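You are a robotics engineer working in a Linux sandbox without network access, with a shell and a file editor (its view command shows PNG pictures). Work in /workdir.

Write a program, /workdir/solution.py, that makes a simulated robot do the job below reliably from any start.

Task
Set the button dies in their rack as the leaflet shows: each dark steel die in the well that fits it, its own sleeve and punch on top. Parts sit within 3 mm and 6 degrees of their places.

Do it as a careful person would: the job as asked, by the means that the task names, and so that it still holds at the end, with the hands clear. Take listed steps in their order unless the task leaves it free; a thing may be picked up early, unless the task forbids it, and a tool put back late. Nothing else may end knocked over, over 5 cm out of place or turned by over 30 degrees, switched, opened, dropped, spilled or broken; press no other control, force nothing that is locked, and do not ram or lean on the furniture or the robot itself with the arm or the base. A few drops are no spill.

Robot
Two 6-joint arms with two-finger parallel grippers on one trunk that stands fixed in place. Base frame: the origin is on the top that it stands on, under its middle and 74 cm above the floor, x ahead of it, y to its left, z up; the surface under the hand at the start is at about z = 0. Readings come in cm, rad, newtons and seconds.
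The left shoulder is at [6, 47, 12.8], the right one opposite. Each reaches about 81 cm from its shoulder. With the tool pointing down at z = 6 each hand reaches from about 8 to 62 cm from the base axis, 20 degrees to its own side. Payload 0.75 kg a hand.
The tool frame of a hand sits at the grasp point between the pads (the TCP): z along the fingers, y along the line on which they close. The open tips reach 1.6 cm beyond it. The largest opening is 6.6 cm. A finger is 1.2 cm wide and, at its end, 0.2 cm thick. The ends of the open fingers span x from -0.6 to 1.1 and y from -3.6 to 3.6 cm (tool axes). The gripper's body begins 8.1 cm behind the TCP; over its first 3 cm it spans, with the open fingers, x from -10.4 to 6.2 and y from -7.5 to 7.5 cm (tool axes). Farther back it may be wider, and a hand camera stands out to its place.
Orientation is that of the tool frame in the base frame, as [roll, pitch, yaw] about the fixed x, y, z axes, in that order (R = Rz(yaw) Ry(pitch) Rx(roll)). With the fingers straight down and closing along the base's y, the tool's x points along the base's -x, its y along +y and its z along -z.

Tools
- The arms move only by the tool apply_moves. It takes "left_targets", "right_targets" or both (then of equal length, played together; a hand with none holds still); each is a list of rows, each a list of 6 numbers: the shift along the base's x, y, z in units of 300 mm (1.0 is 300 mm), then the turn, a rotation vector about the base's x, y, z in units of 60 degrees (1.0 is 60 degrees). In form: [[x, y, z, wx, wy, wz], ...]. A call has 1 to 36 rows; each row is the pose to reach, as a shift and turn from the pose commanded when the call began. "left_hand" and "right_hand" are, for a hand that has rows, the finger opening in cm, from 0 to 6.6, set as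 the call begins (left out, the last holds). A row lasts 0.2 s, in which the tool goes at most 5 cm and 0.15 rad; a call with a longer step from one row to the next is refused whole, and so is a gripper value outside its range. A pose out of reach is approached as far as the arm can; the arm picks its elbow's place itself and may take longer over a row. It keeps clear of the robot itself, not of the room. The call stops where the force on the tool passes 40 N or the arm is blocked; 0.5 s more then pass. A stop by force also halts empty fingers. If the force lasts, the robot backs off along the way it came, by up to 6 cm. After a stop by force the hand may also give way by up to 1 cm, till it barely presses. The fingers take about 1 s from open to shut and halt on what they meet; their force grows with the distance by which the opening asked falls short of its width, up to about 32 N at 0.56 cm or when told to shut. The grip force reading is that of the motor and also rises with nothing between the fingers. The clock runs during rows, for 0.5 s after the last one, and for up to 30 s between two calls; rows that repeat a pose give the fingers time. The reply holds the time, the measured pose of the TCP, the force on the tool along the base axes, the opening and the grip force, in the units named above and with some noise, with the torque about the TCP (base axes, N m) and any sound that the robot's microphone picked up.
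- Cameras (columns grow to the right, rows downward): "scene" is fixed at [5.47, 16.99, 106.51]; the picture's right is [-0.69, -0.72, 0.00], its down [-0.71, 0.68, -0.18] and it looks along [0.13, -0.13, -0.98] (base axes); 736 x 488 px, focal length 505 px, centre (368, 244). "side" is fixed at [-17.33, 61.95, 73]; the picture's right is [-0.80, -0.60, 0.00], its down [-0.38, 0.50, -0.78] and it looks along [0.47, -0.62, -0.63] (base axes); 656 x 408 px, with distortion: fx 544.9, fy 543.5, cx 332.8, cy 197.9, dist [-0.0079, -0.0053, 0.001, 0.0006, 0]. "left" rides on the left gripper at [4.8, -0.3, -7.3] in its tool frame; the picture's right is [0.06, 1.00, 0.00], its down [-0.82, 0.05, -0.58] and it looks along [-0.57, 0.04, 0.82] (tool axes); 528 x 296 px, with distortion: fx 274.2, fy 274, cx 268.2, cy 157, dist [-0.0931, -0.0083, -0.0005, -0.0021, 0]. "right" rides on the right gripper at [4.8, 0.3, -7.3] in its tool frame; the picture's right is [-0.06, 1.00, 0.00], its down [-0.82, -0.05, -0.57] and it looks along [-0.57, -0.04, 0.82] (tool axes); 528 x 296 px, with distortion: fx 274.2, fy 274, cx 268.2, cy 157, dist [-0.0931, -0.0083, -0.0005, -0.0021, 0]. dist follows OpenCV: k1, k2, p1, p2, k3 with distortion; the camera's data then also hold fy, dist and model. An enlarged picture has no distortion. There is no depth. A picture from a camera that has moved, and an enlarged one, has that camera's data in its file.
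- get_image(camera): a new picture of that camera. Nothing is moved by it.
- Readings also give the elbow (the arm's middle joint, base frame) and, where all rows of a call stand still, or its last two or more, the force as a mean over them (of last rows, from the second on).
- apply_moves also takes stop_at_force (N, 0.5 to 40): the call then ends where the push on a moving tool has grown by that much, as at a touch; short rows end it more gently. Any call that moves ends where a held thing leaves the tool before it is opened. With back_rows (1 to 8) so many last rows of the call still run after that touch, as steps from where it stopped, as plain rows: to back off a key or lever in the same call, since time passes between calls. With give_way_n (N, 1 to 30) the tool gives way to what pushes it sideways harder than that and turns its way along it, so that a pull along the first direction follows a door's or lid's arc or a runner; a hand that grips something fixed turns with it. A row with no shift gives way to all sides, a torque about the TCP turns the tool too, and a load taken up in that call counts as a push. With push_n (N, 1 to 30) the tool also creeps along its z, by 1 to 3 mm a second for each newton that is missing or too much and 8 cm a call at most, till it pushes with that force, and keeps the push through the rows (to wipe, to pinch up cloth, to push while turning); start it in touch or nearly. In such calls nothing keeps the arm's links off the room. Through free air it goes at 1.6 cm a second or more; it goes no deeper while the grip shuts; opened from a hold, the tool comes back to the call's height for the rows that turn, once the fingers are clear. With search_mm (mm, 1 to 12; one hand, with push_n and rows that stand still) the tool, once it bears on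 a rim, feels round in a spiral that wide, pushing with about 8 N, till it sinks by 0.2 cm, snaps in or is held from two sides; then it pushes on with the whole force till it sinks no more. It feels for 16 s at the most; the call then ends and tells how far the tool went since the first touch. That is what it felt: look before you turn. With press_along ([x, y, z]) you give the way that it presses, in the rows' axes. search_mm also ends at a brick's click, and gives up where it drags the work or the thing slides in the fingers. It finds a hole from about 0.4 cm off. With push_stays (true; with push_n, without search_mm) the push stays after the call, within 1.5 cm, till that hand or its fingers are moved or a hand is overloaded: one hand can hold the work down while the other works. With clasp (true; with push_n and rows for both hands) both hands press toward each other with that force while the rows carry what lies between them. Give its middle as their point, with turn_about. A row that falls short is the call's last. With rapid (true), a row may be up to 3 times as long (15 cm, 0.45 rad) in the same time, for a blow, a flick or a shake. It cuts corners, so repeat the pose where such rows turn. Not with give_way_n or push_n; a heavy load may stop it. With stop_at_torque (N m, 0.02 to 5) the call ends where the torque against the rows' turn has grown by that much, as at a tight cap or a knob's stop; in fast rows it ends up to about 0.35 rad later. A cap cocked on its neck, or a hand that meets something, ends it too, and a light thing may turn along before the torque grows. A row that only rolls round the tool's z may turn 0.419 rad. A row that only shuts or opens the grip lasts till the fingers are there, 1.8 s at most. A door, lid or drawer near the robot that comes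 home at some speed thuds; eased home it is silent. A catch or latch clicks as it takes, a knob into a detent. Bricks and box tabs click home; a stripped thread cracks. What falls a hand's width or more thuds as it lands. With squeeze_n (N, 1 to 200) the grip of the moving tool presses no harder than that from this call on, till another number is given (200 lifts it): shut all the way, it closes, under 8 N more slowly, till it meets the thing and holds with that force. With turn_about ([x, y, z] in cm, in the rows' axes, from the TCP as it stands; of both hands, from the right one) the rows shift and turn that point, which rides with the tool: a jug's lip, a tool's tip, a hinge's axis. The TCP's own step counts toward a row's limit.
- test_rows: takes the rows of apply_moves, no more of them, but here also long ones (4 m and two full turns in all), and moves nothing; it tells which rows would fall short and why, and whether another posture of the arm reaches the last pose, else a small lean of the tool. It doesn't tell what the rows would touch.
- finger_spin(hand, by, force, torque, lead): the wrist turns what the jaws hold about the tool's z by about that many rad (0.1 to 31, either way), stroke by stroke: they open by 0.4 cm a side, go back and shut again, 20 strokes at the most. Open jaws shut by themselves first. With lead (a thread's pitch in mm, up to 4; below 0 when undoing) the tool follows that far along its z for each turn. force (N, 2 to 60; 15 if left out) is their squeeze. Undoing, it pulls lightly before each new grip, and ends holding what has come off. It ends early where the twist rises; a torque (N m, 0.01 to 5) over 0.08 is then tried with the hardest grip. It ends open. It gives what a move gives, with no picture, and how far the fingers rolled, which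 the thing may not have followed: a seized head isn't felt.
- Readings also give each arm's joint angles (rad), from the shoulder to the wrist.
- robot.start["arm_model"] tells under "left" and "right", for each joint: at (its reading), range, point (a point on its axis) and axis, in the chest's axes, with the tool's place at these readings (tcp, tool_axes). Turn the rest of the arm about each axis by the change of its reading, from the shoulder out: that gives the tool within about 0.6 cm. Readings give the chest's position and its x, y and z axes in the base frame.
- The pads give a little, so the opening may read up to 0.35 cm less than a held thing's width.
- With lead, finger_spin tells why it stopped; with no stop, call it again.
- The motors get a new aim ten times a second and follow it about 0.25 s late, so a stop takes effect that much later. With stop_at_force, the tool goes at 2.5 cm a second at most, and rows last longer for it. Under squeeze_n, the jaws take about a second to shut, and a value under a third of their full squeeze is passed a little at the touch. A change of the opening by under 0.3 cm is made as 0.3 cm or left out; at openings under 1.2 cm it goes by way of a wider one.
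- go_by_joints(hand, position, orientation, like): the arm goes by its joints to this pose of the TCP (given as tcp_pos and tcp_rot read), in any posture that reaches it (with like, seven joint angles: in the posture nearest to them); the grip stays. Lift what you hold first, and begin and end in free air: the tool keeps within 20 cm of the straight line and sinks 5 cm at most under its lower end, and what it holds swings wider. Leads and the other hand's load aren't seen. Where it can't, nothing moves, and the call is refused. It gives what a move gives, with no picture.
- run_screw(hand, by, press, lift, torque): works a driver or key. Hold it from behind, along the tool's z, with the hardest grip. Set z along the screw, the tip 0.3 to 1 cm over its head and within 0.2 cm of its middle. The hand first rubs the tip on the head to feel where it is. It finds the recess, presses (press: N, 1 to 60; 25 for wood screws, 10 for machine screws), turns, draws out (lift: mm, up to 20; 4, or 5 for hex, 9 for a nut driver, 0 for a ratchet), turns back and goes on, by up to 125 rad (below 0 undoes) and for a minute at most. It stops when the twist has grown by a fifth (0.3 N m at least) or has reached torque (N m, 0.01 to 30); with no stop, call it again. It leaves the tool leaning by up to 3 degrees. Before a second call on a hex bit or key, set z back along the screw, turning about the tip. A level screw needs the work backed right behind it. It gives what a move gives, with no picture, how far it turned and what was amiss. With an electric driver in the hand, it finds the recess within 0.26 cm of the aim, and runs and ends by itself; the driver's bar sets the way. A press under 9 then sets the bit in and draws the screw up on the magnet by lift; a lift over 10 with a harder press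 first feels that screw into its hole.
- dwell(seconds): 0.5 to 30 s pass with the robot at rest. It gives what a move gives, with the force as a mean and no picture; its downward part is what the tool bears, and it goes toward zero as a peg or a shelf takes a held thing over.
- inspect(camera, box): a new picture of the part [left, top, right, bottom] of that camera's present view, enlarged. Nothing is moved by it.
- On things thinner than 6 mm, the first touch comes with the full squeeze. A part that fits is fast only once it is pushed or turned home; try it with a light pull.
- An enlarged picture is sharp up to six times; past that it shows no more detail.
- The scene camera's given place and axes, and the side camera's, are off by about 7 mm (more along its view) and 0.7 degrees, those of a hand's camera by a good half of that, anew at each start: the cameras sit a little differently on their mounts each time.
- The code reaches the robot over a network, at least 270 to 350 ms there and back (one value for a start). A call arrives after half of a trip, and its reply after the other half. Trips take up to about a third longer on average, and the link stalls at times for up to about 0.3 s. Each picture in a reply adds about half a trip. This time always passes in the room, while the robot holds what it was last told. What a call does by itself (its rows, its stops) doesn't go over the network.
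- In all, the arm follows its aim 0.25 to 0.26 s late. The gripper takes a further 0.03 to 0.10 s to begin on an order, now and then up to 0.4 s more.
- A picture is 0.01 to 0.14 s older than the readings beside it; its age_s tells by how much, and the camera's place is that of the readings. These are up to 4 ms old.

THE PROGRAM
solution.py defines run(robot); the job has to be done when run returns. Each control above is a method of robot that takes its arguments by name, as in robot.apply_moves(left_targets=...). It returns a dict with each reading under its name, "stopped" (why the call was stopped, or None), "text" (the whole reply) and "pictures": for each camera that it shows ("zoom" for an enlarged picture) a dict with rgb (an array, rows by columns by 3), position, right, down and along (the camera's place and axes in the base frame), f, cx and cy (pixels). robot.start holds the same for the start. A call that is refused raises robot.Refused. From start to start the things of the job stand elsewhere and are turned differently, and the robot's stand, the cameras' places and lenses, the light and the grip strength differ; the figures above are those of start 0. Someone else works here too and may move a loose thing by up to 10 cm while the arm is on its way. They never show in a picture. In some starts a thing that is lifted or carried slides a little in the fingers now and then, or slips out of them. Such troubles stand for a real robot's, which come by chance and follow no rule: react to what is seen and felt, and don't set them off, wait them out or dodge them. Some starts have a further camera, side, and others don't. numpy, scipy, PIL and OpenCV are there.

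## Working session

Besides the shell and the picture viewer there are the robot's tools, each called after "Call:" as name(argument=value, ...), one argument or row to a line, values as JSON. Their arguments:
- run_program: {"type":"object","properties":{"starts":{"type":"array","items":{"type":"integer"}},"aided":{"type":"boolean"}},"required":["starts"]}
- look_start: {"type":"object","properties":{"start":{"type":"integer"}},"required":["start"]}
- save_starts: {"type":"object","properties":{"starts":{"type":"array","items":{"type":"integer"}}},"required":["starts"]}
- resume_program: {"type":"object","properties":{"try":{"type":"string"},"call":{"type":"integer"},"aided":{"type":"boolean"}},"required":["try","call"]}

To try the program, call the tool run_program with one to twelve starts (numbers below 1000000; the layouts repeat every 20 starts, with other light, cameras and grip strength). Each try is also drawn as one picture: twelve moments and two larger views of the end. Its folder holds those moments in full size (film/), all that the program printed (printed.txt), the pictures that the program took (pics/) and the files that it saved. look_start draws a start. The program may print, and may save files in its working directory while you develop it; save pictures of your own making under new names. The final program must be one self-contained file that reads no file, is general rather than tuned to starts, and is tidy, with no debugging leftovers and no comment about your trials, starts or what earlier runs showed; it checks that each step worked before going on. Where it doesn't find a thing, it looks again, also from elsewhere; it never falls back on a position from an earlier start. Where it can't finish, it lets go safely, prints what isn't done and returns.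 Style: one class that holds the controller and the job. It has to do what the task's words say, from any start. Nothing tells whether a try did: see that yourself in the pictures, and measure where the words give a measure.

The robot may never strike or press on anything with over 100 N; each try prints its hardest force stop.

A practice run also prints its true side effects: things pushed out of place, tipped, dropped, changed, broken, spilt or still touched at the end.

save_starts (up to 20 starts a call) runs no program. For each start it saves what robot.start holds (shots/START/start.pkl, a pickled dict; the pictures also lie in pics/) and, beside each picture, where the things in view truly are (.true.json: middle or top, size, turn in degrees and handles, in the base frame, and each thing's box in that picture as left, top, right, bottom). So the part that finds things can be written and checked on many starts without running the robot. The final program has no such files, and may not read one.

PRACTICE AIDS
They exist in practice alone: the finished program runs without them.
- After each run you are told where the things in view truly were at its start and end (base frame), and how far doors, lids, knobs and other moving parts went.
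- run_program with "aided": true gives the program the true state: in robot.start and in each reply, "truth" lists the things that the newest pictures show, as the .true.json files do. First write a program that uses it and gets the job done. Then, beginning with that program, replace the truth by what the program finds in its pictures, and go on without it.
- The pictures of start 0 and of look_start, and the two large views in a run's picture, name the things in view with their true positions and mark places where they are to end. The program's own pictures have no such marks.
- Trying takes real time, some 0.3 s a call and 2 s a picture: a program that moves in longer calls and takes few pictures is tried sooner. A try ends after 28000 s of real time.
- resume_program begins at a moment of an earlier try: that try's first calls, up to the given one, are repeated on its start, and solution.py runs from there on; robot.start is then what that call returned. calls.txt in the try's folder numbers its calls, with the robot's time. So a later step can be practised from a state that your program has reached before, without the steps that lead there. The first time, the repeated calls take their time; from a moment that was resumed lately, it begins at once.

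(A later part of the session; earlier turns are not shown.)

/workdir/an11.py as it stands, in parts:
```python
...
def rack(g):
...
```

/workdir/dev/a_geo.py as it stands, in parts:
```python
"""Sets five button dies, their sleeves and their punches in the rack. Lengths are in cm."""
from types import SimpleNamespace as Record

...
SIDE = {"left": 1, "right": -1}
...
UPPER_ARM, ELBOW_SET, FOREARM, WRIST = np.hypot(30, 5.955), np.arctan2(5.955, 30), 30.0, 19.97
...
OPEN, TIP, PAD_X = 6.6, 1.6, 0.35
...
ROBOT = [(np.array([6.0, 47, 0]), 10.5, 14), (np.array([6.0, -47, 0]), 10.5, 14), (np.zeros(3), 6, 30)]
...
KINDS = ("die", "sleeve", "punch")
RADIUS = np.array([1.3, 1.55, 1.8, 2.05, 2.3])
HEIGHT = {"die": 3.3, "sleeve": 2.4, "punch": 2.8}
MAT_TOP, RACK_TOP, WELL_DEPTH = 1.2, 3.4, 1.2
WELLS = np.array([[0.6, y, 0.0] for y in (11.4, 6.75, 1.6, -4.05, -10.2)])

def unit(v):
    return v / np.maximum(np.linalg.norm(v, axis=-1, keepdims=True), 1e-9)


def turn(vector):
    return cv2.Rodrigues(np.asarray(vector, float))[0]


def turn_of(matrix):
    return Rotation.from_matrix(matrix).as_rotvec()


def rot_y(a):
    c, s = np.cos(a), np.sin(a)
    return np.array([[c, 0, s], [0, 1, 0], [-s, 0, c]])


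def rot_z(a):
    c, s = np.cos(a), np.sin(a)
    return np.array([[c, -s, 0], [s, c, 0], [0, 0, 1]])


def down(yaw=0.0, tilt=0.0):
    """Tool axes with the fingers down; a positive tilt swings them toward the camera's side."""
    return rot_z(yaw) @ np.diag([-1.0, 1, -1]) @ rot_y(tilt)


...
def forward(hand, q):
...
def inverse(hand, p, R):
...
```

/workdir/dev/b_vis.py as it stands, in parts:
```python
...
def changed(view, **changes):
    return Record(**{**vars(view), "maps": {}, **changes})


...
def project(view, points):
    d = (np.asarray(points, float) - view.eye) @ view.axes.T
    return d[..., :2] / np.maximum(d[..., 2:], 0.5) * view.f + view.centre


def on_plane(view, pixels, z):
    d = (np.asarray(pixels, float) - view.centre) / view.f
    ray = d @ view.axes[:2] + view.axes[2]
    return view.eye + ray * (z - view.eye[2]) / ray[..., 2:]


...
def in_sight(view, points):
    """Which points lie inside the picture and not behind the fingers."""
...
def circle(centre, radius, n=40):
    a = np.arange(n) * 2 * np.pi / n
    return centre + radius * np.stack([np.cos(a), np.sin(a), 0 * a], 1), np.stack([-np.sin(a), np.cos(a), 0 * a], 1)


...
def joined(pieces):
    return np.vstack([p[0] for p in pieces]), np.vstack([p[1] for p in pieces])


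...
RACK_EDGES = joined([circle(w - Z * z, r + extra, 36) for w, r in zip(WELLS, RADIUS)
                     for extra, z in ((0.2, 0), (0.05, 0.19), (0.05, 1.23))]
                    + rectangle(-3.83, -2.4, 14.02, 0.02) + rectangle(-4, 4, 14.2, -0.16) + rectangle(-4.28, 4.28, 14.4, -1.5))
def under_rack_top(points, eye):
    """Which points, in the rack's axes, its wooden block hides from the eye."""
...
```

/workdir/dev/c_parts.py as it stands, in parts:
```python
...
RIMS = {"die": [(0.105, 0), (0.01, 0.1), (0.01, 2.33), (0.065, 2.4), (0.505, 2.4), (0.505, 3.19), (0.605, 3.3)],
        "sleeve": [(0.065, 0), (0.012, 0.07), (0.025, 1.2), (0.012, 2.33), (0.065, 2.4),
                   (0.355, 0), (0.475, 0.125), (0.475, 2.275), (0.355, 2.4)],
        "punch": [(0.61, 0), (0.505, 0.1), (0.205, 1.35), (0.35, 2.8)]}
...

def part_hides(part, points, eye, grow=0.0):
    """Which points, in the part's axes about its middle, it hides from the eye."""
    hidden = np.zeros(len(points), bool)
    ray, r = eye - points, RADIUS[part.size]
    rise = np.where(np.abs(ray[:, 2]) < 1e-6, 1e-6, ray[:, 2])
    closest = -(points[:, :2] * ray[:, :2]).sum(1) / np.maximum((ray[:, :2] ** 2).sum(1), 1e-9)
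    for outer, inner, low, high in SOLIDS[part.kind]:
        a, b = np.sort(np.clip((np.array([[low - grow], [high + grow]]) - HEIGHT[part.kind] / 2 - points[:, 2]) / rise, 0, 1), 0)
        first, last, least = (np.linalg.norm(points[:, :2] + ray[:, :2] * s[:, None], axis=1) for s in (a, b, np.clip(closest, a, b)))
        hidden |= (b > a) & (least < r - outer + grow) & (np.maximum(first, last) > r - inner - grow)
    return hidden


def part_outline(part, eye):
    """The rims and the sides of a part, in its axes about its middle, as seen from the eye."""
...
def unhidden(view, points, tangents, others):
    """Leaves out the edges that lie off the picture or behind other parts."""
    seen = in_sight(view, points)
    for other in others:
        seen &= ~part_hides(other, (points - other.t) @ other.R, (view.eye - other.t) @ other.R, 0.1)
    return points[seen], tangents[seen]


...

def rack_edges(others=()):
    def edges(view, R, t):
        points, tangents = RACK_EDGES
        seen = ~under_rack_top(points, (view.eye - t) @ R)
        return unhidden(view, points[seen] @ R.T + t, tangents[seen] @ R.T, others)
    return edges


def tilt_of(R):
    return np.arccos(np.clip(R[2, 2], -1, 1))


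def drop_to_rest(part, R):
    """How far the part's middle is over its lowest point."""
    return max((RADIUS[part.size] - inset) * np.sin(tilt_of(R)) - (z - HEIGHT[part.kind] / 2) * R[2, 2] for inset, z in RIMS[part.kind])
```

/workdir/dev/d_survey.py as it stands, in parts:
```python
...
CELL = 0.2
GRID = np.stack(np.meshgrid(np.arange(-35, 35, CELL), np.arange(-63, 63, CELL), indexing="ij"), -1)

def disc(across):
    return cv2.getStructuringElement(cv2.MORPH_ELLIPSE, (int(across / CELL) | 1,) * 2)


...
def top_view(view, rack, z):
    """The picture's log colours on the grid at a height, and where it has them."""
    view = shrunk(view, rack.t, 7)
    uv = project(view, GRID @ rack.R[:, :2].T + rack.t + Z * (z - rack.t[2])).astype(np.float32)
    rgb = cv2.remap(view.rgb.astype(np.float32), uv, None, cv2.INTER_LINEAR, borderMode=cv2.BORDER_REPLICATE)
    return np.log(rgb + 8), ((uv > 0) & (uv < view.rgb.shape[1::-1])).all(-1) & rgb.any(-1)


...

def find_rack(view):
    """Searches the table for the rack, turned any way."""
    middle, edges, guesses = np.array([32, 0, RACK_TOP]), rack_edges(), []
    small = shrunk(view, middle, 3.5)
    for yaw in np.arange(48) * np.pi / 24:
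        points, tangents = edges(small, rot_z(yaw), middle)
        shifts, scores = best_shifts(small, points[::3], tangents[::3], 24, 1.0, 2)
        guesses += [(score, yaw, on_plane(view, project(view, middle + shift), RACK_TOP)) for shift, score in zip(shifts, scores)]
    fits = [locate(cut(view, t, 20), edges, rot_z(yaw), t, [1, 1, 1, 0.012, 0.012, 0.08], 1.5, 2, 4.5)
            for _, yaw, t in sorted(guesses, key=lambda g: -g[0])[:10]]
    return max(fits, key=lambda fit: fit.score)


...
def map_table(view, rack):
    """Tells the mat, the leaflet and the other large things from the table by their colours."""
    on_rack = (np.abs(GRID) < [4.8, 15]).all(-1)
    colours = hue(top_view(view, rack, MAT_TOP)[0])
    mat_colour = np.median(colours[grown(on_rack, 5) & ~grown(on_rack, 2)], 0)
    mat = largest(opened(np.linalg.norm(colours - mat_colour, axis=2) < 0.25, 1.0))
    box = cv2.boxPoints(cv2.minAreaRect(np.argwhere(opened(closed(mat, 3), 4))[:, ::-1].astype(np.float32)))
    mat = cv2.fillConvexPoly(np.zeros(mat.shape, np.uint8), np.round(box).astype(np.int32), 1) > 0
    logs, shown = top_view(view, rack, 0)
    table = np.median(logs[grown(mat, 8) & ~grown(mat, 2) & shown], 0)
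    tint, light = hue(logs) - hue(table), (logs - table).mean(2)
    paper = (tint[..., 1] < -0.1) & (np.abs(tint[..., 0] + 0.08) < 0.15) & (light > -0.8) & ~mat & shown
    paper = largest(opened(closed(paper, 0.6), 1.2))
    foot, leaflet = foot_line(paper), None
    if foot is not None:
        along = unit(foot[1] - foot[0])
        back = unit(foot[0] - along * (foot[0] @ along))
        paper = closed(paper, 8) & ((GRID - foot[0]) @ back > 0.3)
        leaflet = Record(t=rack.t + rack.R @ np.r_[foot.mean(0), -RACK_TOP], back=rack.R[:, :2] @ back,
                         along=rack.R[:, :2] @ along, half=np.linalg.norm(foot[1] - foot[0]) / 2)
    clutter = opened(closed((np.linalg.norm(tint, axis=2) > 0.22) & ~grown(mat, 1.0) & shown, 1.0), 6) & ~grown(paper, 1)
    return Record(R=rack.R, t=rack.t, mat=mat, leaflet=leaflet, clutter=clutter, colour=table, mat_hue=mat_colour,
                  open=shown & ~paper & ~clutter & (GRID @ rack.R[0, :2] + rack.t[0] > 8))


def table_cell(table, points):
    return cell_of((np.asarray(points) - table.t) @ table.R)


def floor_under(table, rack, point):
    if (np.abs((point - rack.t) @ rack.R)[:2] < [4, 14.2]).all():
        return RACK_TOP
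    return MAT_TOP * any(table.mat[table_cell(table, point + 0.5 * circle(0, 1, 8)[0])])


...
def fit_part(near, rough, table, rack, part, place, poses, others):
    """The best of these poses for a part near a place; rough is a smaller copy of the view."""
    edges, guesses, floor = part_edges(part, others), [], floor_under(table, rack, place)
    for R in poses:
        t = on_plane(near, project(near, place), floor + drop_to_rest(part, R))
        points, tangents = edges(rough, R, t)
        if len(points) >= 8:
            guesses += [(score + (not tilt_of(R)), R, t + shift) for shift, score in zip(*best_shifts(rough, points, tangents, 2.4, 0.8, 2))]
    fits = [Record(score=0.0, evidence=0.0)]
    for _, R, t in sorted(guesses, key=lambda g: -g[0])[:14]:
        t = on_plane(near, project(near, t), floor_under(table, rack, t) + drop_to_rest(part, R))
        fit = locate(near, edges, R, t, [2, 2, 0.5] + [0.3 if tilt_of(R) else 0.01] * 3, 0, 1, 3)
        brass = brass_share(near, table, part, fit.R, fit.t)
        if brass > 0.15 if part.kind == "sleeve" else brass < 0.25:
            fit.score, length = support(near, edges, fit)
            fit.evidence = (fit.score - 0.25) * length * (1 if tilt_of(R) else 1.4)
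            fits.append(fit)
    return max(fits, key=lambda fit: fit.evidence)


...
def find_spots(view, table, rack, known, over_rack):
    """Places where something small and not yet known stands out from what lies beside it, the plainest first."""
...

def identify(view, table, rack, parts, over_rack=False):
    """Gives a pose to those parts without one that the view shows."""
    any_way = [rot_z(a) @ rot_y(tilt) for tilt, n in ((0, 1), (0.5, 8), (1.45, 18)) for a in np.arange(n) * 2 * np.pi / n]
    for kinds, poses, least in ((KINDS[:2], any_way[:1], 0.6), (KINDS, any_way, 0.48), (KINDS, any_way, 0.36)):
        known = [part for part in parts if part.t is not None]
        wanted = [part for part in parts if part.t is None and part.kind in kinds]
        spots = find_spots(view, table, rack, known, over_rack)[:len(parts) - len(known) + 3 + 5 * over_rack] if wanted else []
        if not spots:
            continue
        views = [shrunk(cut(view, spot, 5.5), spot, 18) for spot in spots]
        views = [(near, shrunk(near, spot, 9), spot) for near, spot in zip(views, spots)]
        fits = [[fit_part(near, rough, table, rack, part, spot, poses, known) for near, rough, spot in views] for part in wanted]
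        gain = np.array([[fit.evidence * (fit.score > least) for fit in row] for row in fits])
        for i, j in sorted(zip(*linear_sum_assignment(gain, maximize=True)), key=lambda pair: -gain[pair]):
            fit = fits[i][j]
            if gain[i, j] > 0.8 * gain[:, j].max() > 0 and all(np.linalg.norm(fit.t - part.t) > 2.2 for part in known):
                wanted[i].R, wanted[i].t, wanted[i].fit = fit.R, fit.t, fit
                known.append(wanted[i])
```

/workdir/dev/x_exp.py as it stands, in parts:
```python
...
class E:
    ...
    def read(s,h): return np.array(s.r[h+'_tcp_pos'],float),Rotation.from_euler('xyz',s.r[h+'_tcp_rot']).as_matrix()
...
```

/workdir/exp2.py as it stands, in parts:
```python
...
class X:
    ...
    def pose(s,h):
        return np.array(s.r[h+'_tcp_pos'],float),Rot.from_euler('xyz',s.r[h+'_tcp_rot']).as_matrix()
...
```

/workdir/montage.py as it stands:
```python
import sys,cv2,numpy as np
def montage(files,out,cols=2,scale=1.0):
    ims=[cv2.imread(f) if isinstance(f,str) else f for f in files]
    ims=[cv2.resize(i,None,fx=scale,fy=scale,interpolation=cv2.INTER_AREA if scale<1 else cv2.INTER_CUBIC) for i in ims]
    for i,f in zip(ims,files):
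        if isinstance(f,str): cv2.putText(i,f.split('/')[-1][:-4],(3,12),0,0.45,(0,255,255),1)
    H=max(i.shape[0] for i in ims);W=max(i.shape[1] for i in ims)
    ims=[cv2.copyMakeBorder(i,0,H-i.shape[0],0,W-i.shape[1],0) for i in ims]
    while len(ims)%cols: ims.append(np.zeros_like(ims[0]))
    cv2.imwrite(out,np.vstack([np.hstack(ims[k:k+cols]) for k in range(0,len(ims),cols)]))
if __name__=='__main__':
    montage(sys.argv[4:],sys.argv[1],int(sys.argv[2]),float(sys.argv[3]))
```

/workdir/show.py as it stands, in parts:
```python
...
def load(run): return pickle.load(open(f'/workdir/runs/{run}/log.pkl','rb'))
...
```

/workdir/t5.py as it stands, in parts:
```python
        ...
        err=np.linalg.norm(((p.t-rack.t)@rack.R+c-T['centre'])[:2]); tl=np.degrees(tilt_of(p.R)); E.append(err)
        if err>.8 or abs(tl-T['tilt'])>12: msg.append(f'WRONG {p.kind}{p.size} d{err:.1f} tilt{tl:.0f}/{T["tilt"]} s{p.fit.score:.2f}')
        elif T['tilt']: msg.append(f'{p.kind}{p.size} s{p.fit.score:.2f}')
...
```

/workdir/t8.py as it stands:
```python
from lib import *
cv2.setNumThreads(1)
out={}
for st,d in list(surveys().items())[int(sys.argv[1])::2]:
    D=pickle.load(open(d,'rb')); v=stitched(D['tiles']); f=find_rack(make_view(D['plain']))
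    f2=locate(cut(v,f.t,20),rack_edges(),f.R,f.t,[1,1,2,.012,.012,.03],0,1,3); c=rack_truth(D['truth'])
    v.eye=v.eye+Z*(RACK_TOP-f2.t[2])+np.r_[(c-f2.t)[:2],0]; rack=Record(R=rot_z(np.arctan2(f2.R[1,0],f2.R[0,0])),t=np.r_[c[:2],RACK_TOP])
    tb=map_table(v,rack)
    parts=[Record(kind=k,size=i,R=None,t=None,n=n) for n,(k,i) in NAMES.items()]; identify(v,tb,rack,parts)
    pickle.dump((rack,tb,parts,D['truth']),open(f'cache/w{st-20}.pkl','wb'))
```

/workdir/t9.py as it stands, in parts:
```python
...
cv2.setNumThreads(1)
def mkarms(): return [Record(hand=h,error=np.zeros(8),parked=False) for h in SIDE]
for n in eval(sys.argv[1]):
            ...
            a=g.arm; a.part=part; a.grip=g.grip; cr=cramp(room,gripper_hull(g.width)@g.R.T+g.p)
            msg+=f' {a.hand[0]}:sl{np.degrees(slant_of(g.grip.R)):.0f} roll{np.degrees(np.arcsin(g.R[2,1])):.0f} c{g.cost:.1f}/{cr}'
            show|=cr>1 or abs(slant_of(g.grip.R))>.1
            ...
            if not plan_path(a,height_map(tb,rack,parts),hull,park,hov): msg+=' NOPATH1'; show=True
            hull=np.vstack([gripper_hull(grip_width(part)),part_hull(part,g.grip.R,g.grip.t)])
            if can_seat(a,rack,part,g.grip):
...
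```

```bash
cd /workdir; python3 - <<'E'
import re
def sub(f,a,b):
    s=open(f).read(); assert a in s,(f,a); open(f,'w').write(s.replace(a,b))
sub('dev/c_parts.py','''def part_hides(part, points, eye, grow=0.0):
    """Which points, in the part's axes about its middle, it hides from the eye."""
''','''def part_hides(part, points, eye, grow=0.0):
    """Which points, in the part's axes about its middle, it hides from the eye."""
    if part.kind == "rack":
        return under_rack_top(points, eye)
''')
sub('dev/c_parts.py','''def rack_edges(others=()):
    def edges(view, R, t):
        points, tangents = RACK_EDGES
        seen = ~under_rack_top(points, (view.eye - t) @ R)
        return unhidden(view, points[seen] @ R.T + t, tangents[seen] @ R.T, others)
    return edges
''','''def seat_of(rack, part, height=None):
    """The middle of a part in its seat, or the point at a height over its well."""
    return rack.t + rack.R @ (WELLS[part.size] + Z * (SEAT[part.kind] + HEIGHT[part.kind] / 2 if height is None else height))


def rack_edges(seated=(), others=()):
    """The edges of the rack and of the parts that sit in it."""
    outlines = {}

    def outline(eye):
        middles = [seat_of(Record(R=np.eye(3), t=np.zeros(3)), part) for part in seated]
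        pieces = [part_outline(part, eye - middle) for part, middle in zip(seated, middles)]
        points, tangents = joined([RACK_EDGES] + [(p + middle, t) for (p, t), middle in zip(pieces, middles)])
        seen = ~under_rack_top(points, eye)
        for part, middle in zip(seated, middles):
            seen &= ~part_hides(part, points - middle, eye - middle)
        return points[seen], tangents[seen]

    def edges(view, R, t):
        eye = (view.eye - t) @ R
        key = tuple(np.round(eye * 20 / eye[2]))
        if key not in outlines:
            outlines[key] = outline(eye)
        points, tangents = outlines[key]
        return unhidden(view, points @ R.T + t, tangents @ R.T, others)
    return edges
''')
sub('dev/a_geo.py','''MAT_TOP, RACK_TOP, WELL_DEPTH = 1.2, 3.4, 1.2
''','''MAT_TOP, RACK_TOP = 1.2, 3.4
# Over the rack's top: the foot of a seated part, and the rim that the foot passes on its way there.
SEAT = {"die": -1.2, "sleeve": 1.2, "punch": 2.25}
RIM = {"die": 0.0, "sleeve": 2.1, "punch": 3.6}
''')
sub('dev/d_survey.py','''def find_rack(view):
    """Searches the table for the rack, turned any way."""
    middle, edges, guesses = np.array([32, 0, RACK_TOP]), rack_edges(), []''','''def find_rack(view, seated):
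    """Searches the table for the rack, turned any way."""
    middle, edges, guesses = np.array([32, 0, RACK_TOP]), rack_edges(seated), []''')
sub('dev/d_survey.py','''    return Record(R=rack.R, t=rack.t, mat=mat,''','''    return Record(R=rack.R, t=rack.t, logs=logs, mat=mat,''')
sub('dev/d_survey.py','''def floor_under(''','''def matched(view, table):
    """Another camera's view in the colours of the one that mapped the table, with the fingers blacked out."""
    rgb = view.rgb if view.mask is None else view.rgb * ~view.mask[..., None]
    logs, shown = top_view(changed(view, rgb=rgb), table, 0)
    shared = shown & table.open
    gain = np.exp(np.median((table.logs - logs)[shared], 0)) if shared.sum() > 200 else 1
    return changed(view, rgb=np.clip((view.rgb + 8.0) * gain - 8, 1, 255).astype(np.uint8))


def floor_under(''')
sub('dev/d_survey.py','''    rgb = cv2.remap(view.rgb.astype(np.float32), uv, None, cv2.INTER_LINEAR, borderMode=cv2.BORDER_REPLICATE)
    return np.log(rgb + 8), ((uv > 0) & (uv < view.rgb.shape[1::-1])).all(-1) & rgb.any(-1)''','''    rgb = cv2.remap(view.rgb.astype(np.float32), uv, None, cv2.INTER_LINEAR, borderMode=cv2.BORDER_REPLICATE)
    return np.log(rgb + 8), in_sight(view, points) & rgb.any(-1)''')
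sub('dev/d_survey.py','''    uv = project(view, GRID @ rack.R[:, :2].T + rack.t + Z * (z - rack.t[2])).astype(np.float32)
''','''    points = GRID @ rack.R[:, :2].T + rack.t + Z * (z - rack.t[2])
    uv = project(view, points).astype(np.float32)
''')
sub('dev/d_survey.py','''    """Another camera's view in the colours of the one that mapped the table, with the fingers blacked out."""
    rgb = view.rgb if view.mask is None else view.rgb * ~view.mask[..., None]
    logs, shown = top_view(changed(view, rgb=rgb), table, 0)
''','''    """Another camera's view in the colours of the one that mapped the table."""
    logs, shown = top_view(view, table, 0)
''')
sub('dev/d_survey.py','''def identify(view, table, rack, parts, over_rack=False):
    """Gives a pose to those parts without one that the view shows."""
    any_way = [rot_z(a) @ rot_y(tilt) for tilt, n in ((0, 1), (0.5, 8), (1.45, 18)) for a in np.arange(n) * 2 * np.pi / n]
    for kinds, poses, least in ((KINDS[:2], any_way[:1], 0.6), (KINDS, any_way, 0.48), (KINDS, any_way, 0.36)):
        known = [part for part in parts if part.t is not None]
        wanted = [part for part in parts if part.t is None and part.kind in kinds]
        spots = find_spots(view, table, rack, known, over_rack)[:len(parts) - len(known) + 3 + 5 * over_rack] if wanted else []
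''','''def identify(view, table, rack, parts, decoys, over_rack):
    """Gives a pose to those parts without one that the view shows; decoys are places known to hold none."""
    for kinds, poses, least in ((KINDS[:2], ANY_WAY[:1], 0.6), (KINDS, ANY_WAY, 0.48), (KINDS, ANY_WAY, 0.36)):
        known = [part for part in parts if part.t is not None]
        wanted = [part for part in parts if part.t is None and part.kind in kinds]
        spots = find_spots(view, table, rack, known, over_rack) if wanted else []
        spots = [spot for spot in spots if all(np.linalg.norm((spot - place)[:2]) > 2 for place in decoys)]
        spots = spots[:len(parts) - len(known) + 3 + 5 * over_rack]
''')
sub('dev/d_survey.py','''wanted[i].R, wanted[i].t, wanted[i].fit = fit.R, fit.t, fit''','''wanted[i].R, wanted[i].t, wanted[i].sure = levelled(fit.R), fit.t, tilt_of(fit.R) < 0.1''')
sub('dev/d_survey.py','''GRID = np.stack(''','''ANY_WAY = [rot_z(a) @ rot_y(tilt) for tilt, n in ((0, 1), (np.pi, 1), (0.5, 8), (1.45, 18)) for a in np.arange(n) * 2 * np.pi / n]
GRID = np.stack(''')
sub('dev/d_survey.py','''            guesses += [(score + (not tilt_of(R)), R,''','''            guesses += [(score + stands(R), R,''')
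sub('dev/d_survey.py','''[0.3 if tilt_of(R) else 0.01] * 3''','''[0.01 if stands(R) else 0.3] * 3''')
sub('dev/d_survey.py','''length * (1 if tilt_of(R) else 1.4)''','''length * (1 + stands(R) * (0.3 + 0.1 * R[2, 2]))''')
sub('dev/c_parts.py','''def drop_to_rest(''','''def stands(R):
    """Whether a part stands on its foot or on its head."""
    return abs(R[2, 2]) > 0.995


def levelled(R):
    return np.diag([1, np.sign(R[2, 2]), np.sign(R[2, 2])]) if stands(R) else R


def drop_to_rest(''')
sub('dev/d_survey.py','''    for R in poses:
        t = on_plane(near''','''    for R in (R for R in poses if part.kind != "sleeve" or R[2, 2] > -0.5):
        t = on_plane(near''')
E
cat > dev/e_plan.py <<'E'


# Planning. The room is a map of heights, widened by each of these margins in turn.
MARGINS = (0.1, 0.3, 0.6, 1.0, 1.6)
CRAMP = (np.inf, 8, 3, 1, 0.3, 0)
JOINT_LIMITS = np.array([[-2.6, -1.7, ELBOW_SET + 0.3, -2.4, 0.25, -2.85], [2.6, 1.15, 2.95, 2.4, 2.1, 2.85]])
# How far over its foot the pads take a part, and how far their ends reach beyond that.
WAIST, GRIP_DEPTH = {"die": 1.6, "sleeve": 1.2, "punch": 2.05}, 0.5
# How far the tool can tilt either way with its fingers at the table.
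LEAN = (-0.87, 0.7)
HOVER = 4.0


def grip_width(part):
    return 2 * RADIUS[part.size] - 0.4 * (part.kind == "punch")


def safe_tilt(part):
    """Let go with no more tilt than this, a part falls back on its foot."""
    return 0.5 * np.arctan2(RADIUS[part.size] - RIMS[part.kind][0][0], 1.65 if part.kind == "punch" else 1.4)


def lattice(*axes):
    return np.stack(np.meshgrid(*axes), -1).reshape(-1, len(axes))


def gripper_hull(width):
    """Points on a gripper, in its tool axes."""
    u, v, rise = lattice([0, 0.33, 0.67, 1], [0, 1], np.r_[0:3:0.4, 3:8:0.8]).T
    finger = np.stack([-0.13 - 0.34 * rise + u * (1.01 + 0.54 * rise), width / 2 + v * (0.15 + 0.44 * rise), TIP - rise], 1)
    body = lattice(np.linspace(-10.4, 6.2, 9), np.linspace(-7.5, 7.5, 8), [-8.1, -11.1])
    camera = lattice([3, 4.8, 6.5], [-2, 0, 2], [-6.1])
    wrist = [circle(-Z * z, 6, 12)[0] for z in (15, 20, 24)]
    return np.vstack([finger, finger * [1, -1, 1], body, camera, camera * [1.2, 1, 1.3]] + wrist)


def part_hull(part, pose):
    rims = [circle(Z * (z - HEIGHT[part.kind] / 2), RADIUS[part.size] - inset, 16)[0] for inset, z in RIMS[part.kind]]
    return np.vstack(rims) @ pose.R.T + pose.t


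def height_map(table, rack, parts):
    heights = np.maximum(MAT_TOP * table.mat, 11 * table.clutter).astype(np.float32)
    if table.leaflet:
        apart = GRID @ table.R[:, :2].T + table.t - table.leaflet.t
        slope = np.clip(apart @ table.leaflet.back / np.tan(0.49), 0, 28)
        heights = np.maximum(heights, slope * (np.abs(apart @ table.leaflet.along) < table.leaflet.half + 0.5), dtype=np.float32)
    bodies = [circle(foot + Z * high, r)[0] for foot, r, high in ROBOT] + [RACK_EDGES[0] @ rack.R.T + rack.t]
    for points in bodies + [part_hull(part, part) for part in parts]:
        outline = cv2.convexHull(np.stack(table_cell(table, points)[::-1], 1).astype(np.int32))
        heights = np.maximum(heights, cv2.fillConvexPoly(np.zeros_like(heights), outline, float(points[:, 2].max())))
    widened = np.stack([cv2.dilate(heights, disc(2 * m)) + 0.1 + m / 4 for m in MARGINS], -1)
    return Record(table=table, heights=heights, widened=widened)


def cramp(room, points):
    """The cost of being this close to things: infinite if the points touch them."""
    return CRAMP[(room.widened[table_cell(room.table, points)] < points[:, 2:]).all(0).sum()]


def rests(room, part, pose):
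    """Whether a part in this pose neither floats nor is sunk in the table."""
    points = part_hull(part, pose)
    cells = table_cell(room.table, points)
    floor = cv2.erode(np.minimum(room.heights, MAT_TOP), disc(2))
    return (points[:, 2] - room.widened[cells][:, 3]).min() < 0.3 and (points[:, 2] - floor[cells]).min() > -0.65


def joints(arm, p, R):
    """The joint readings at which the arm's tool truly has this pose."""
    return inverse(arm.hand, p - np.r_[arm.error[6:], 0], R) - arm.error[:6]


def tool_at(arm, q):
    p, R = forward(arm.hand, q + arm.error[:6])
    return p + np.r_[arm.error[6:], 0], R


def strain(arm, R, *places):
    """The cost of poses for being near the ends of the joints' ranges: infinite beyond them."""
    q = np.array([joints(arm, p, R) for p in places])
    spare = np.minimum(q - JOINT_LIMITS[0], JOINT_LIMITS[1] - q).min(0)
    return np.inf if spare.min() < 0 else np.sum(np.maximum(1 - spare / 0.3, 0) ** 2) + 0.1 * np.abs(q[0, [3, 5]]).sum()


def slant_of(grip):
    """The tilt of the tool at which a part that lies so in its axes stands upright."""
    return np.arctan2(grip.R[0, 2], -grip.R[2, 2])


def foot_of(part, pose):
    return pose.t - pose.R[:, 2] * HEIGHT[part.kind] / 2


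def seat_pose(arm, rack, part, grip, gap):
    """The tool's pose that holds a part upright with its foot so far over the rim of its seat."""
    R = rack.R @ down(-SIDE[arm.hand] * np.pi / 2 * np.sign(rack.R[0, 0]), slant_of(grip))
    return seat_of(rack, part, RIM[part.kind] + gap) - R @ foot_of(part, grip), R


def can_seat(arm, rack, part, grip):
    p, R = seat_pose(arm, rack, part, grip, 2.5)
    return abs(slant_of(grip)) < 0.25 and strain(arm, R, p) < 0.8


def plan_grasp(arms, room, rack, part):
    """The best way to take a part across its diameter, or None."""
    best, upright = Record(cost=np.inf), tilt_of(part.R) < 0.1
    widths = [min(grip_width(part) + 2 * gap, OPEN) for gap in (0.8, 0.45)]
    sweeps = [np.vstack([gripper_hull(width) - Z * back for back in (0, HOVER / 2, HOVER)]) for width in widths]
    for slant in np.radians([0, -10, 10, -20, 20, -30, 30] if upright else np.r_[-175:181:5]):
        grip = Record(R=down(0, slant - np.pi * (part.kind == "sleeve" and abs(slant) > np.pi / 2)).T)
        grip.t = X * PAD_X + Z * (TIP - GRIP_DEPTH) + grip.R[:, 2] * (HEIGHT[part.kind] / 2 - WAIST[part.kind])
        left_over = abs(slant_of(grip) - np.clip(slant_of(grip), *LEAN))
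        price = (6 if upright else 2) * abs(slant_of(grip)) + 6 * left_over + 6 * (left_over > 0.8 * safe_tilt(part))
        prices = [price + 6 * (not can_seat(arm, rack, part, grip)) + 0.3 * arm.parked for arm in arms]
        for spin in np.arctan2(part.R[2, 1], part.R[2, 0]) + np.arange(24) * np.pi / 12:
            R = part.R @ down(spin, slant)
            p = part.t - R @ grip.t
            for arm, cost in zip(arms, np.add(prices, 4 * R[2, 1] ** 2)):
                if R[2, 2] < -0.55 and abs(R[2, 1]) < 0.6 and cost < best.cost:
                    cost += strain(arm, R, p, p - HOVER * R[:, 2] + Z)
                    for width, sweep, extra in zip(widths, sweeps, (0, 1.5)):
                        if cost + extra < best.cost and (total := cost + extra + cramp(room, sweep @ R.T + p)) < best.cost:
                            best = Record(cost=total, arm=arm, p=p, R=R, width=width, grip=grip)
    return best if best.cost < np.inf else None


def free_spots(room):
    """Level places on the table or the mat, and the cost of what stands near each."""
    heights, pick = room.heights, np.s_[::8, ::8]
    free = (cv2.erode(heights, disc(5.6)) >= cv2.dilate(heights, disc(7)) - 0.01) & room.table.open & (heights < MAT_TOP + 0.1)
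    near = sum((cv2.dilate(heights, disc(across)) > heights + 0.1)[pick][free[pick]] for across in (8.4, 10))
    return np.c_[GRID[pick][free[pick]], heights[pick][free[pick]] - RACK_TOP] @ room.table.R.T + room.table.t, 0.4 * near


def plan_set_down(arm, arms, room, rack):
    """Where and how to put the held part down so that it is best taken up again, or None."""
    part, slant, ways = arm.part, slant_of(arm.grip), []
    for tilt in np.r_[np.clip(slant, *LEAN), -0.95:0.8:0.085]:
        rest = np.round((slant - tilt) / (np.pi / 2)) * np.pi / 2
        off = abs(slant - tilt - rest)
        if off < (0.12 if rest else safe_tilt(part)):
            ways.append((5 * abs(rest) + 5 * off, tilt, rest))
    spots, costs = free_spots(room)
    costs += 0.08 * np.linalg.norm(spots - seat_of(rack, part), axis=1) + 0.5 * (spots[:, 2] < 0.5)
    costs += [strain(arm, down(), spot + 8 * Z) for spot in spots]
    hull, options = gripper_hull(min(grip_width(part) + 1.6, OPEN)), []
    for k in np.argsort(costs)[:60]:
        for (price, tilt, rest), yaw in product(sorted(ways)[:8], np.arange(12) * np.pi / 6):
            R = down(yaw, tilt)
            p = spots[k] + Z * drop_to_rest(part, R @ arm.grip.R) - R @ arm.grip.t
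            cost = price + costs[k] + strain(arm, R, p, p - HOVER * R[:, 2], p + 5 * Z)
            if cost < np.inf:
                resting = levelled(down(yaw, slant - rest) @ arm.grip.R)
                after = Record(kind=part.kind, size=part.size, R=resting, t=spots[k] + Z * drop_to_rest(part, resting))
                options.append(Record(cost=cost + cramp(room, hull @ R.T + p), p=p, R=R, after=after, key=(k, rest, yaw * bool(rest))))
    best, tried = Record(cost=np.inf), set()
    for option in sorted(options, key=lambda option: option.cost):
        if option.key not in tried and len(tried) < 30 and option.cost + 0.8 < best.cost:
            tried.add(option.key)
            grasp = plan_grasp(arms, room, rack, option.after)
            option.cost += grasp.cost if grasp else np.inf
            best = min(best, option, key=lambda option: option.cost)
    return best if best.cost < np.inf else None


def plan_look(arms, room, point, distance):
    """A pose from which a hand's camera sees a point from about so far away, or None."""
    best, hull = Record(cost=np.inf), gripper_hull(OPEN)
    for arm, tilt, yaw, back in product(arms, (0, 0.3, -0.3, 0.55), np.arange(12) * np.pi / 6, (1, 1.3)):
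        R = down(yaw, tilt)
        p = point - R @ (arm.eye + unit(Z - 0.45 * X) * distance * back)
        cost = strain(arm, R, p) + abs(tilt - 0.3) + back + 0.5 * arm.parked
        if cost < best.cost and (cost := cost + 2 * cramp(room, hull @ R.T + p)) < best.cost:
            best = Record(cost=cost, arm=arm, p=p, R=R)
    return best if best.cost < np.inf else None


def straight(start, goal, step):
    """Poses on the line from one pose to another, at most step apart."""
    (p0, R0), (p1, R1) = start, goal
    spin = turn_of(R1 @ R0.T)
    n = int(max(np.linalg.norm(p1 - p0) / step, np.linalg.norm(spin) / 0.115)) + 1
    return [(p0 + (p1 - p0) * k / n, turn(spin * k / n) @ R0) for k in range(1, n + 1)]


def plan_path(arm, room, hull, start, goal):
    """Poses that lead from one pose up, across and down to another, as low as the room allows, or None."""
    best = Record(cost=np.inf, poses=None)
    lowest = [(hull @ R[2]).min() + p[2] for p, R in (start, goal)]
    q0, q1 = joints(arm, *start), joints(arm, *goal)
    shares = np.linspace(0, 1, int(max(np.linalg.norm(goal[0] - start[0]) / 2.4, np.abs(q1 - q0).max() / 0.08)) + 3)
    shares = shares ** 2 * (3 - 2 * shares)
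    turns = [tool_at(arm, q0 + s * (q1 - q0))[1] for s in shares]
    for floor, bulge, arch in product((5.4, 7.5, 10, 13, 18), (0, -6, 6, 12), (0, 3, 7)):
        cost = 0.1 * (floor + abs(bulge) / 2 + arch)
        if cost < best.cost:
            a, b = (pose[0] + Z * max(floor - low, 0) for pose, low in zip((start, goal), lowest))
            poses = [(a + s * (b - a) + np.sin(np.pi * s) * (bulge * X + arch * Z), R) for s, R in zip(shares, turns)]
            points = np.vstack([hull @ R.T + p for p, R in poses])
            cost += 2 * cramp(room, points) + (points[:, 2].min() < 5)
        if cost < best.cost:
            q = np.array([joints(arm, p, R) for p, R in poses])
            if ((q > JOINT_LIMITS[0] - 0.15) & (q < JOINT_LIMITS[1] + 0.1)).all() and np.abs(np.diff(q, axis=0)).max() < 0.5:
                best = Record(cost=cost, poses=straight(start, poses[0], 2) + poses[1:] + straight(poses[-1], goal, 2))
    return best.poses
E
sed -i 's/^from types import SimpleNamespace as Record/from itertools import product\nfrom types import SimpleNamespace as Record/' dev/a_geo.py
python3 --version
sed -i 's/find_rack(make_view(D\[.plain.\]))/find_rack(make_view(D["plain"]),[])/; s/identify(v,tb,rack,parts)/identify(v,tb,rack,parts,[],False)/; s/rack=Record(R=/rack=Record(kind="rack",R=/' t8.py t5.py
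sed -i 's/slant_of(g.grip.R)/slant_of(g.grip)/g; s/part_hull(part,g.grip.R,g.grip.t)/part_hull(part,g.grip)/' t9.py
sed -i 's/s{p.fit.score:.2f}//g' t5.py
(python3 t5.py 0 > o0.txt 2>&1 & python3 t5.py 1 > o1.txt 2>&1; wait); cat o0.txt o1.txt
```

```text
Python 3.13.15
42 t27 maxerr 0.09 die1  sleeve1 
46 t29 maxerr 0.38 die0  die1  sleeve1 
48 t21 maxerr 0.17 sleeve1  punch1 
51 t17 maxerr 0.24 punch2 
54 t21 maxerr 0.46 sleeve4  punch3 
20 t17 maxerr 0.20 punch3 
22 t24 maxerr 0.13 die1  sleeve1 
24 t17 maxerr 0.23 punch0  punch3 
26 t30 maxerr 0.44 die0  die1  sleeve1 
29 t18 maxerr 0.14 punch0 
30 t17 maxerr 0.17
32 t21 maxerr 0.27 sleeve0  punch3 
34 t23 maxerr 0.17 sleeve4  punch3 
36 t18 maxerr 0.31 punch3 
38 t17 maxerr 0.12
44 t18 maxerr 0.32 punch0  punch3 
47 t26 maxerr 0.15 die2  sleeve1 
49 t19 maxerr 0.30 punch0 
52 t20 maxerr 0.14 sleeve0  punch3 
56 t18 maxerr 26.13 WRONG punch2 d26.1 tilt84/0  WRONG punch3 d25.7 tilt180/77 
21 t20 maxerr 0.16 die1 
23 t20 maxerr 0.21 die1 
25 t16 maxerr 0.19 punch3 
28 t21 maxerr 0.11 sleeve1  punch1 
27 t26 maxerr 0.12 die2  sleeve1 
31 t18 maxerr 0.19 punch2 
33 t22 maxerr 14.82 die2  WRONG punch0 d14.6 tilt87/0  WRONG punch1 d14.8 tilt180/77 
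35 t17 maxerr 0.23 punch4 
37 t18 maxerr 0.13
39 t21 maxerr 0.17 sleeve1 
```

```bash
cd /workdir; sed -i 's/stands(R) \* (0.3 + 0.1 \* R\[2, 2\])/stands(R) * (0.1 + 0.3 * R[2, 2])/' dev/d_survey.py
(python3 t5.py 0 "[56,33,36,25]" > o0.txt 2>&1 & python3 t5.py 1 "[56,33,36,25]" > o1.txt 2>&1; wait); cat o0.txt o1.txt
(python3 t8.py 0 & python3 t8.py 1; wait) 2>&1 | tail
sed -i 's/Record(hand=h,error/Record(hand=h,eye=np.array([4.8,0,-7.3]),error/' t9.py
(python3 t9.py "range(0,20,2)" > o0.txt 2>&1 & python3 t9.py "range(1,20,2)" > o1.txt 2>&1; wait); cat o0.txt o1.txt
```

```text
56 t19 maxerr 0.24 WRONG punch3 d0.2 tilt89/77 
36 t16 maxerr 0.31 punch3 
33 t21 maxerr 0.65 die2  punch1 
25 t17 maxerr 0.19 punch3 
0 [30. -2.] relays 3 t5 
    die1(31,-30,0) r:sl-10 roll0 c1.2/0 
    die3(22,17,0) l:sl-10 roll0 c1.1/0 
    punch1(37,-22,0) r:sl-10 roll0 c1.1/0 
    punch3(37,38,88) l:sl35 roll-0 c7.6/0 >(21,6,0|0) r:sl0 roll0 c0.0/0
2 [30.  3.] relays 3 t4 
    die1(46,-30,91) r:sl-60 roll15 c9.8/0.3 >(21,4,0|15) l:sl0 roll0 c0.0/0 
    sleeve1(21,42,92) l:sl-65 roll-15 c11.2/1 >(40,15,0|11) l:sl0 roll0 c0.0/0 
    sleeve2(33,-30,0) r:sl-10 roll0 c1.6/0.3 
    sleeve4(22,26,0) l:sl-10 roll0 c1.4/0.3 
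    punch2(39,-6,0) r:sl-10 roll0 c1.1/0
4 [25. -2.] relays 4 t8 
    sleeve0(37,-14,0) r:sl-10 roll0 c1.1/0 
    punch0(39,-7,86) r:sl95 roll-0 c21.6/0.3 >(16,5,90|91) l:sl40 roll0 c8.4/0.3 >(21,18,0|0) l:sl0 roll0 c0.0/0 
    punch3(35,37,77) l:sl25 roll0 c7.2/0 >(35,2,0|0) r:sl0 roll0 c0.5/0
6 [30.  3.] relays 7 t13 
    die0(45,-3,85) r:sl95 roll-0 c21.6/0.3 >(21,4,90|91) r:sl35 roll0 c8.5/0.3 >(19,4,0|0) l:sl0 roll0 c0.0/0 
    die1(45,-9,72) r:sl80 roll0 c20.2/1 >(21,4,90|91) r:sl35 roll0 c8.2/0 >(19,4,0|0) l:sl0 roll0 c0.0/0 
    sleeve1(44,14,33) l:sl35 roll-0 c8.5/1 >(21,4,0|0) l:sl0 roll0 c0.0/0 
    sleeve2(27,-30,0) r:sl-10 roll0 c1.5/0.3 
    sleeve4(21,20,0) l:sl-10 roll0 c1.1/0
8 [30.  8.] relays 6 t11 
    sleeve1(23,47,91) l:sl-55 roll15 c9.9/1 >(21,14,0|1) l:sl0 roll0 c0.0/0 
    punch1(44,9,88) l:sl95 roll0 c21.6/0.3 >(21,14,90|91) l:sl35 roll0 c7.6/0 >(21,15,0|0) l:sl0 roll0 c0.0/0
10 [30. -2.] relays 1 t2 
    die1(38,-28,0) r:sl-10 roll0 c1.0/0 
    punch1(39,-13,0) r:sl-10 roll0 c1.0/0 
    punch3(21,31,0) l:sl-10 roll0 c1.1/0
12 [25. -2.] relays 4 t6 
    sleeve0(40,-17,92) r:sl55 roll-0 c10.0/0.3 >(16,-9,0|12) l:sl0 roll0 c0.4/0 
    punch3(30,37,88) l:sl35 roll-0 c7.7/0 >(35,2,0|3) r:sl0 roll0 c0.6/0
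14 [35.  3.] relays 6 t9 
    sleeve2(40,-30,0) r:sl-10 roll0 c2.3/1 
    punch3(32,41,83) l:sl30 roll-0 c7.4/0 >(26,-1,0|0) r:sl0 roll0 c0.0/0
16 [35. -2.] relays 3 t5 
    die1(43,-28,0) r:sl-10 roll0 c1.1/0 
    die3(44,-2,0) r:sl-10 roll0 c1.1/0 
    punch3(51,34,75) l:sl-50 roll-14 c8.1/0 NOPATH3 >(26,1,0|0) r:sl0 roll0 c0.0/0
18 [30. -2.] relays 2 t3 
    die1(38,-27,0) r:sl-10 roll0 c1.1/0 
    die3(39,11,0) l:sl-10 roll0 c1.1/0 
    punch1(33,-22,0) r:sl-10 roll0 c1.1/0 
    punch3(37,33,0) l:sl-10 roll0 c1.1/0
1 [30. -2.] relays 3 t6 
    die1(45,-30,89) r:sl85 roll0 c20.8/0.3 >(21,-6,90|91) r:sl35 roll0 c7.6/0 >(21,-6,0|0) l:sl0 roll0 c0.0/0 
    die3(40,2,0) r:sl-10 roll0 c1.1/0 
    punch1(38,-22,0) r:sl-10 roll0 c1.1/0 
    punch3(38,33,0) l:sl-10 roll0 c1.1/0
3 [25. -2.] relays 4 t7 
    die1(41,-16,74) r:sl85 roll-0 c20.2/0.3 >(16,4,90|91) l:sl40 roll0 c8.1/0 >(16,9,0|0) l:sl0 roll0 c0.0/0 
    punch3(16,26,0) l:sl-10 roll0 c1.1/0 
    punch4(15,-31,0) r:sl10 roll0 c1.0/0
5 [35. -7.] relays 4 t6 
    die2(39,20,0) l:sl-10 roll0 c1.1/0 
    die3(45,3,0) l:sl-10 roll0 c7.1/0 >(16,-7,0|0) r:sl0 roll0 c0.0/0 
    punch3(48,32,88) l:sl35 roll-0 c7.5/0 >(26,-4,0|0) r:sl0 roll0 c0.0/0
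7 [25. -2.] relays 4 t6 
    die2(24,37,89) l:sl35 roll-15 c8.1/0.3 >(16,-4,0|0) l:sl0 roll0 c0.0/0 
    sleeve1(14,36,91) l:sl55 roll15 c13.1/3 >(35,13,0|12) l:sl0 roll0 c0.0/0 
    punch3(17,23,0) l:sl-10 roll0 c1.1/0
9 [30. -2.] relays 3 t6 
    die1(30,-37,0) r:sl-10 roll0 c1.3/0 
    punch0(44,5,77) l:sl80 roll-0 c20.2/1 >(40,10,90|91) l:sl40 roll0 c8.0/0.3 >(40,9,0|0) l:sl0 roll0 c0.0/0 
    punch1(23,-17,0) r:sl-10 roll0 c1.1/0 
    punch3(29,25,0) l:sl-10 roll0 c1.0/0
11 [35.  8.] relays 4 t8 
    sleeve0(44,2,0) l:sl-10 roll0 c1.1/0 
    sleeve3(35,-18,0) r:sl-10 roll0 c1.0/0 
    sleeve4(46,38,0) l:sl-10 roll0 c1.1/0 
    punch1(27,-7,0) l:sl-10 roll0 c1.1/0 
    punch2(49,17,80) l:sl85 roll0 c20.2/0.3 >(45,12,90|91) l:sl40 roll0 c8.0/0.3 >(26,11,0|0) l:sl0 roll0 c0.0/0
13 [35. -7.] relays 5 t8 
    die0(46,-5,0) r:sl-10 roll0 c1.1/0 
    die2(28,33,88) l:sl35 roll0 c7.7/0 >(35,13,0|0) l:sl-10 roll0 c1.1/0 
    sleeve0(46,3,0) l:sl-10 roll0 c1.1/0 
    punch1(49,-12,85) NOGRASP
15 [35.  8.] relays 4 t6 
    sleeve3(26,-22,0) r:sl-10 roll0 c1.4/0.3 
    sleeve4(38,34,0) l:sl-10 roll0 c1.1/0 
    punch0(46,-4,0) r:sl-10 roll0 c7.1/0 >(26,1,0|0) l:sl0 roll0 c0.0/0 
    punch4(50,-25,78) r:sl-55 roll15 c9.3/0 >(37,-12,0|1) r:sl0 roll0 c0.0/0
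17 [30. -2.] relays 2 t3 
    die1(22,-26,0) r:sl-10 roll0 c1.1/0 
    sleeve0(23,-10,0) l:sl10 roll0 c2.1/0.3 
    punch1(40,0,0) r:sl-10 roll0 c1.1/0 
    punch3(23,20,0) l:sl-10 roll0 c1.1/0
19 [35.  3.] relays 4 t7 
    sleeve1(41,42,91) l:sl35 roll-0 c7.6/0 >(45,10,0|0) l:sl0 roll0 c0.1/0 
    sleeve2(45,-19,0) r:sl-10 roll0 c1.1/0 
    punch0(45,-4,0) r:sl-10 roll0 c7.1/0 >(26,-2,0|0) l:sl0 roll0 c0.0/0 
    punch3(28,37,0) l:sl-10 roll0 c1.1/0
```

```bash
cd /workdir; cat > t12.py <<'E'
from lib import *
rack,tb,parts,T=pickle.load(open('cache/w16.pkl','rb')); arms=[Record(hand=h,eye=np.array([4.8,0,-7.3]),error=np.zeros(8),parked=False) for h in SIDE]
part=[p for p in parts if p.n=='large die punch'][0]; room=height_map(tb,rack,[]); g=plan_grasp(arms,room,rack,part); a=g.arm; a.part=part; a.grip=g.grip
sd=plan_set_down(a,arms,room,rack); print(joints(a,g.p,g.R),joints(a,g.p-4*g.R[:,2],g.R),joints(a,g.p-4*g.R[:,2]+2*Z,g.R),joints(a,sd.p,sd.R),joints(a,sd.p+3*Z,sd.R),joints(a,sd.p+5*Z,sd.R),g.p,sd.p,tb.leaflet)
hull=np.vstack([gripper_hull(grip_width(part)),part_hull(part,g.grip)]); print(cramp(room,hull@g.R.T+g.p-4*g.R[:,2]),cramp(room,hull@sd.R.T+sd.p+3*Z))
print(plan_path(a,room,hull,(g.p-4*g.R[:,2],g.R),(sd.p+3*Z,sd.R)) is None)
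E
python3 t12.py
```

```text
[0.15 0.84 1.01 0.28 1.71 0.04] [0.13 0.88 0.8  0.28 1.86 0.07] [0.13 0.87 0.76 0.29 1.92 0.09] [ 1.42  0.41  1.93 -1.36  0.66  1.98] [ 1.42  0.34  1.92 -1.25  0.68  1.85] [ 1.42  0.3   1.9  -1.18  0.7   1.76] [52.1  34.39  2.8 ] [25.08  0.95  4.23] namespace(t=array([51.24,  3.86,  0.  ]), back=array([ 1.  , -0.02,  0.  ]), along=array([0.02, 1.  , 0.  ]), half=np.float64(21.343252629749166))
0 0
True
```

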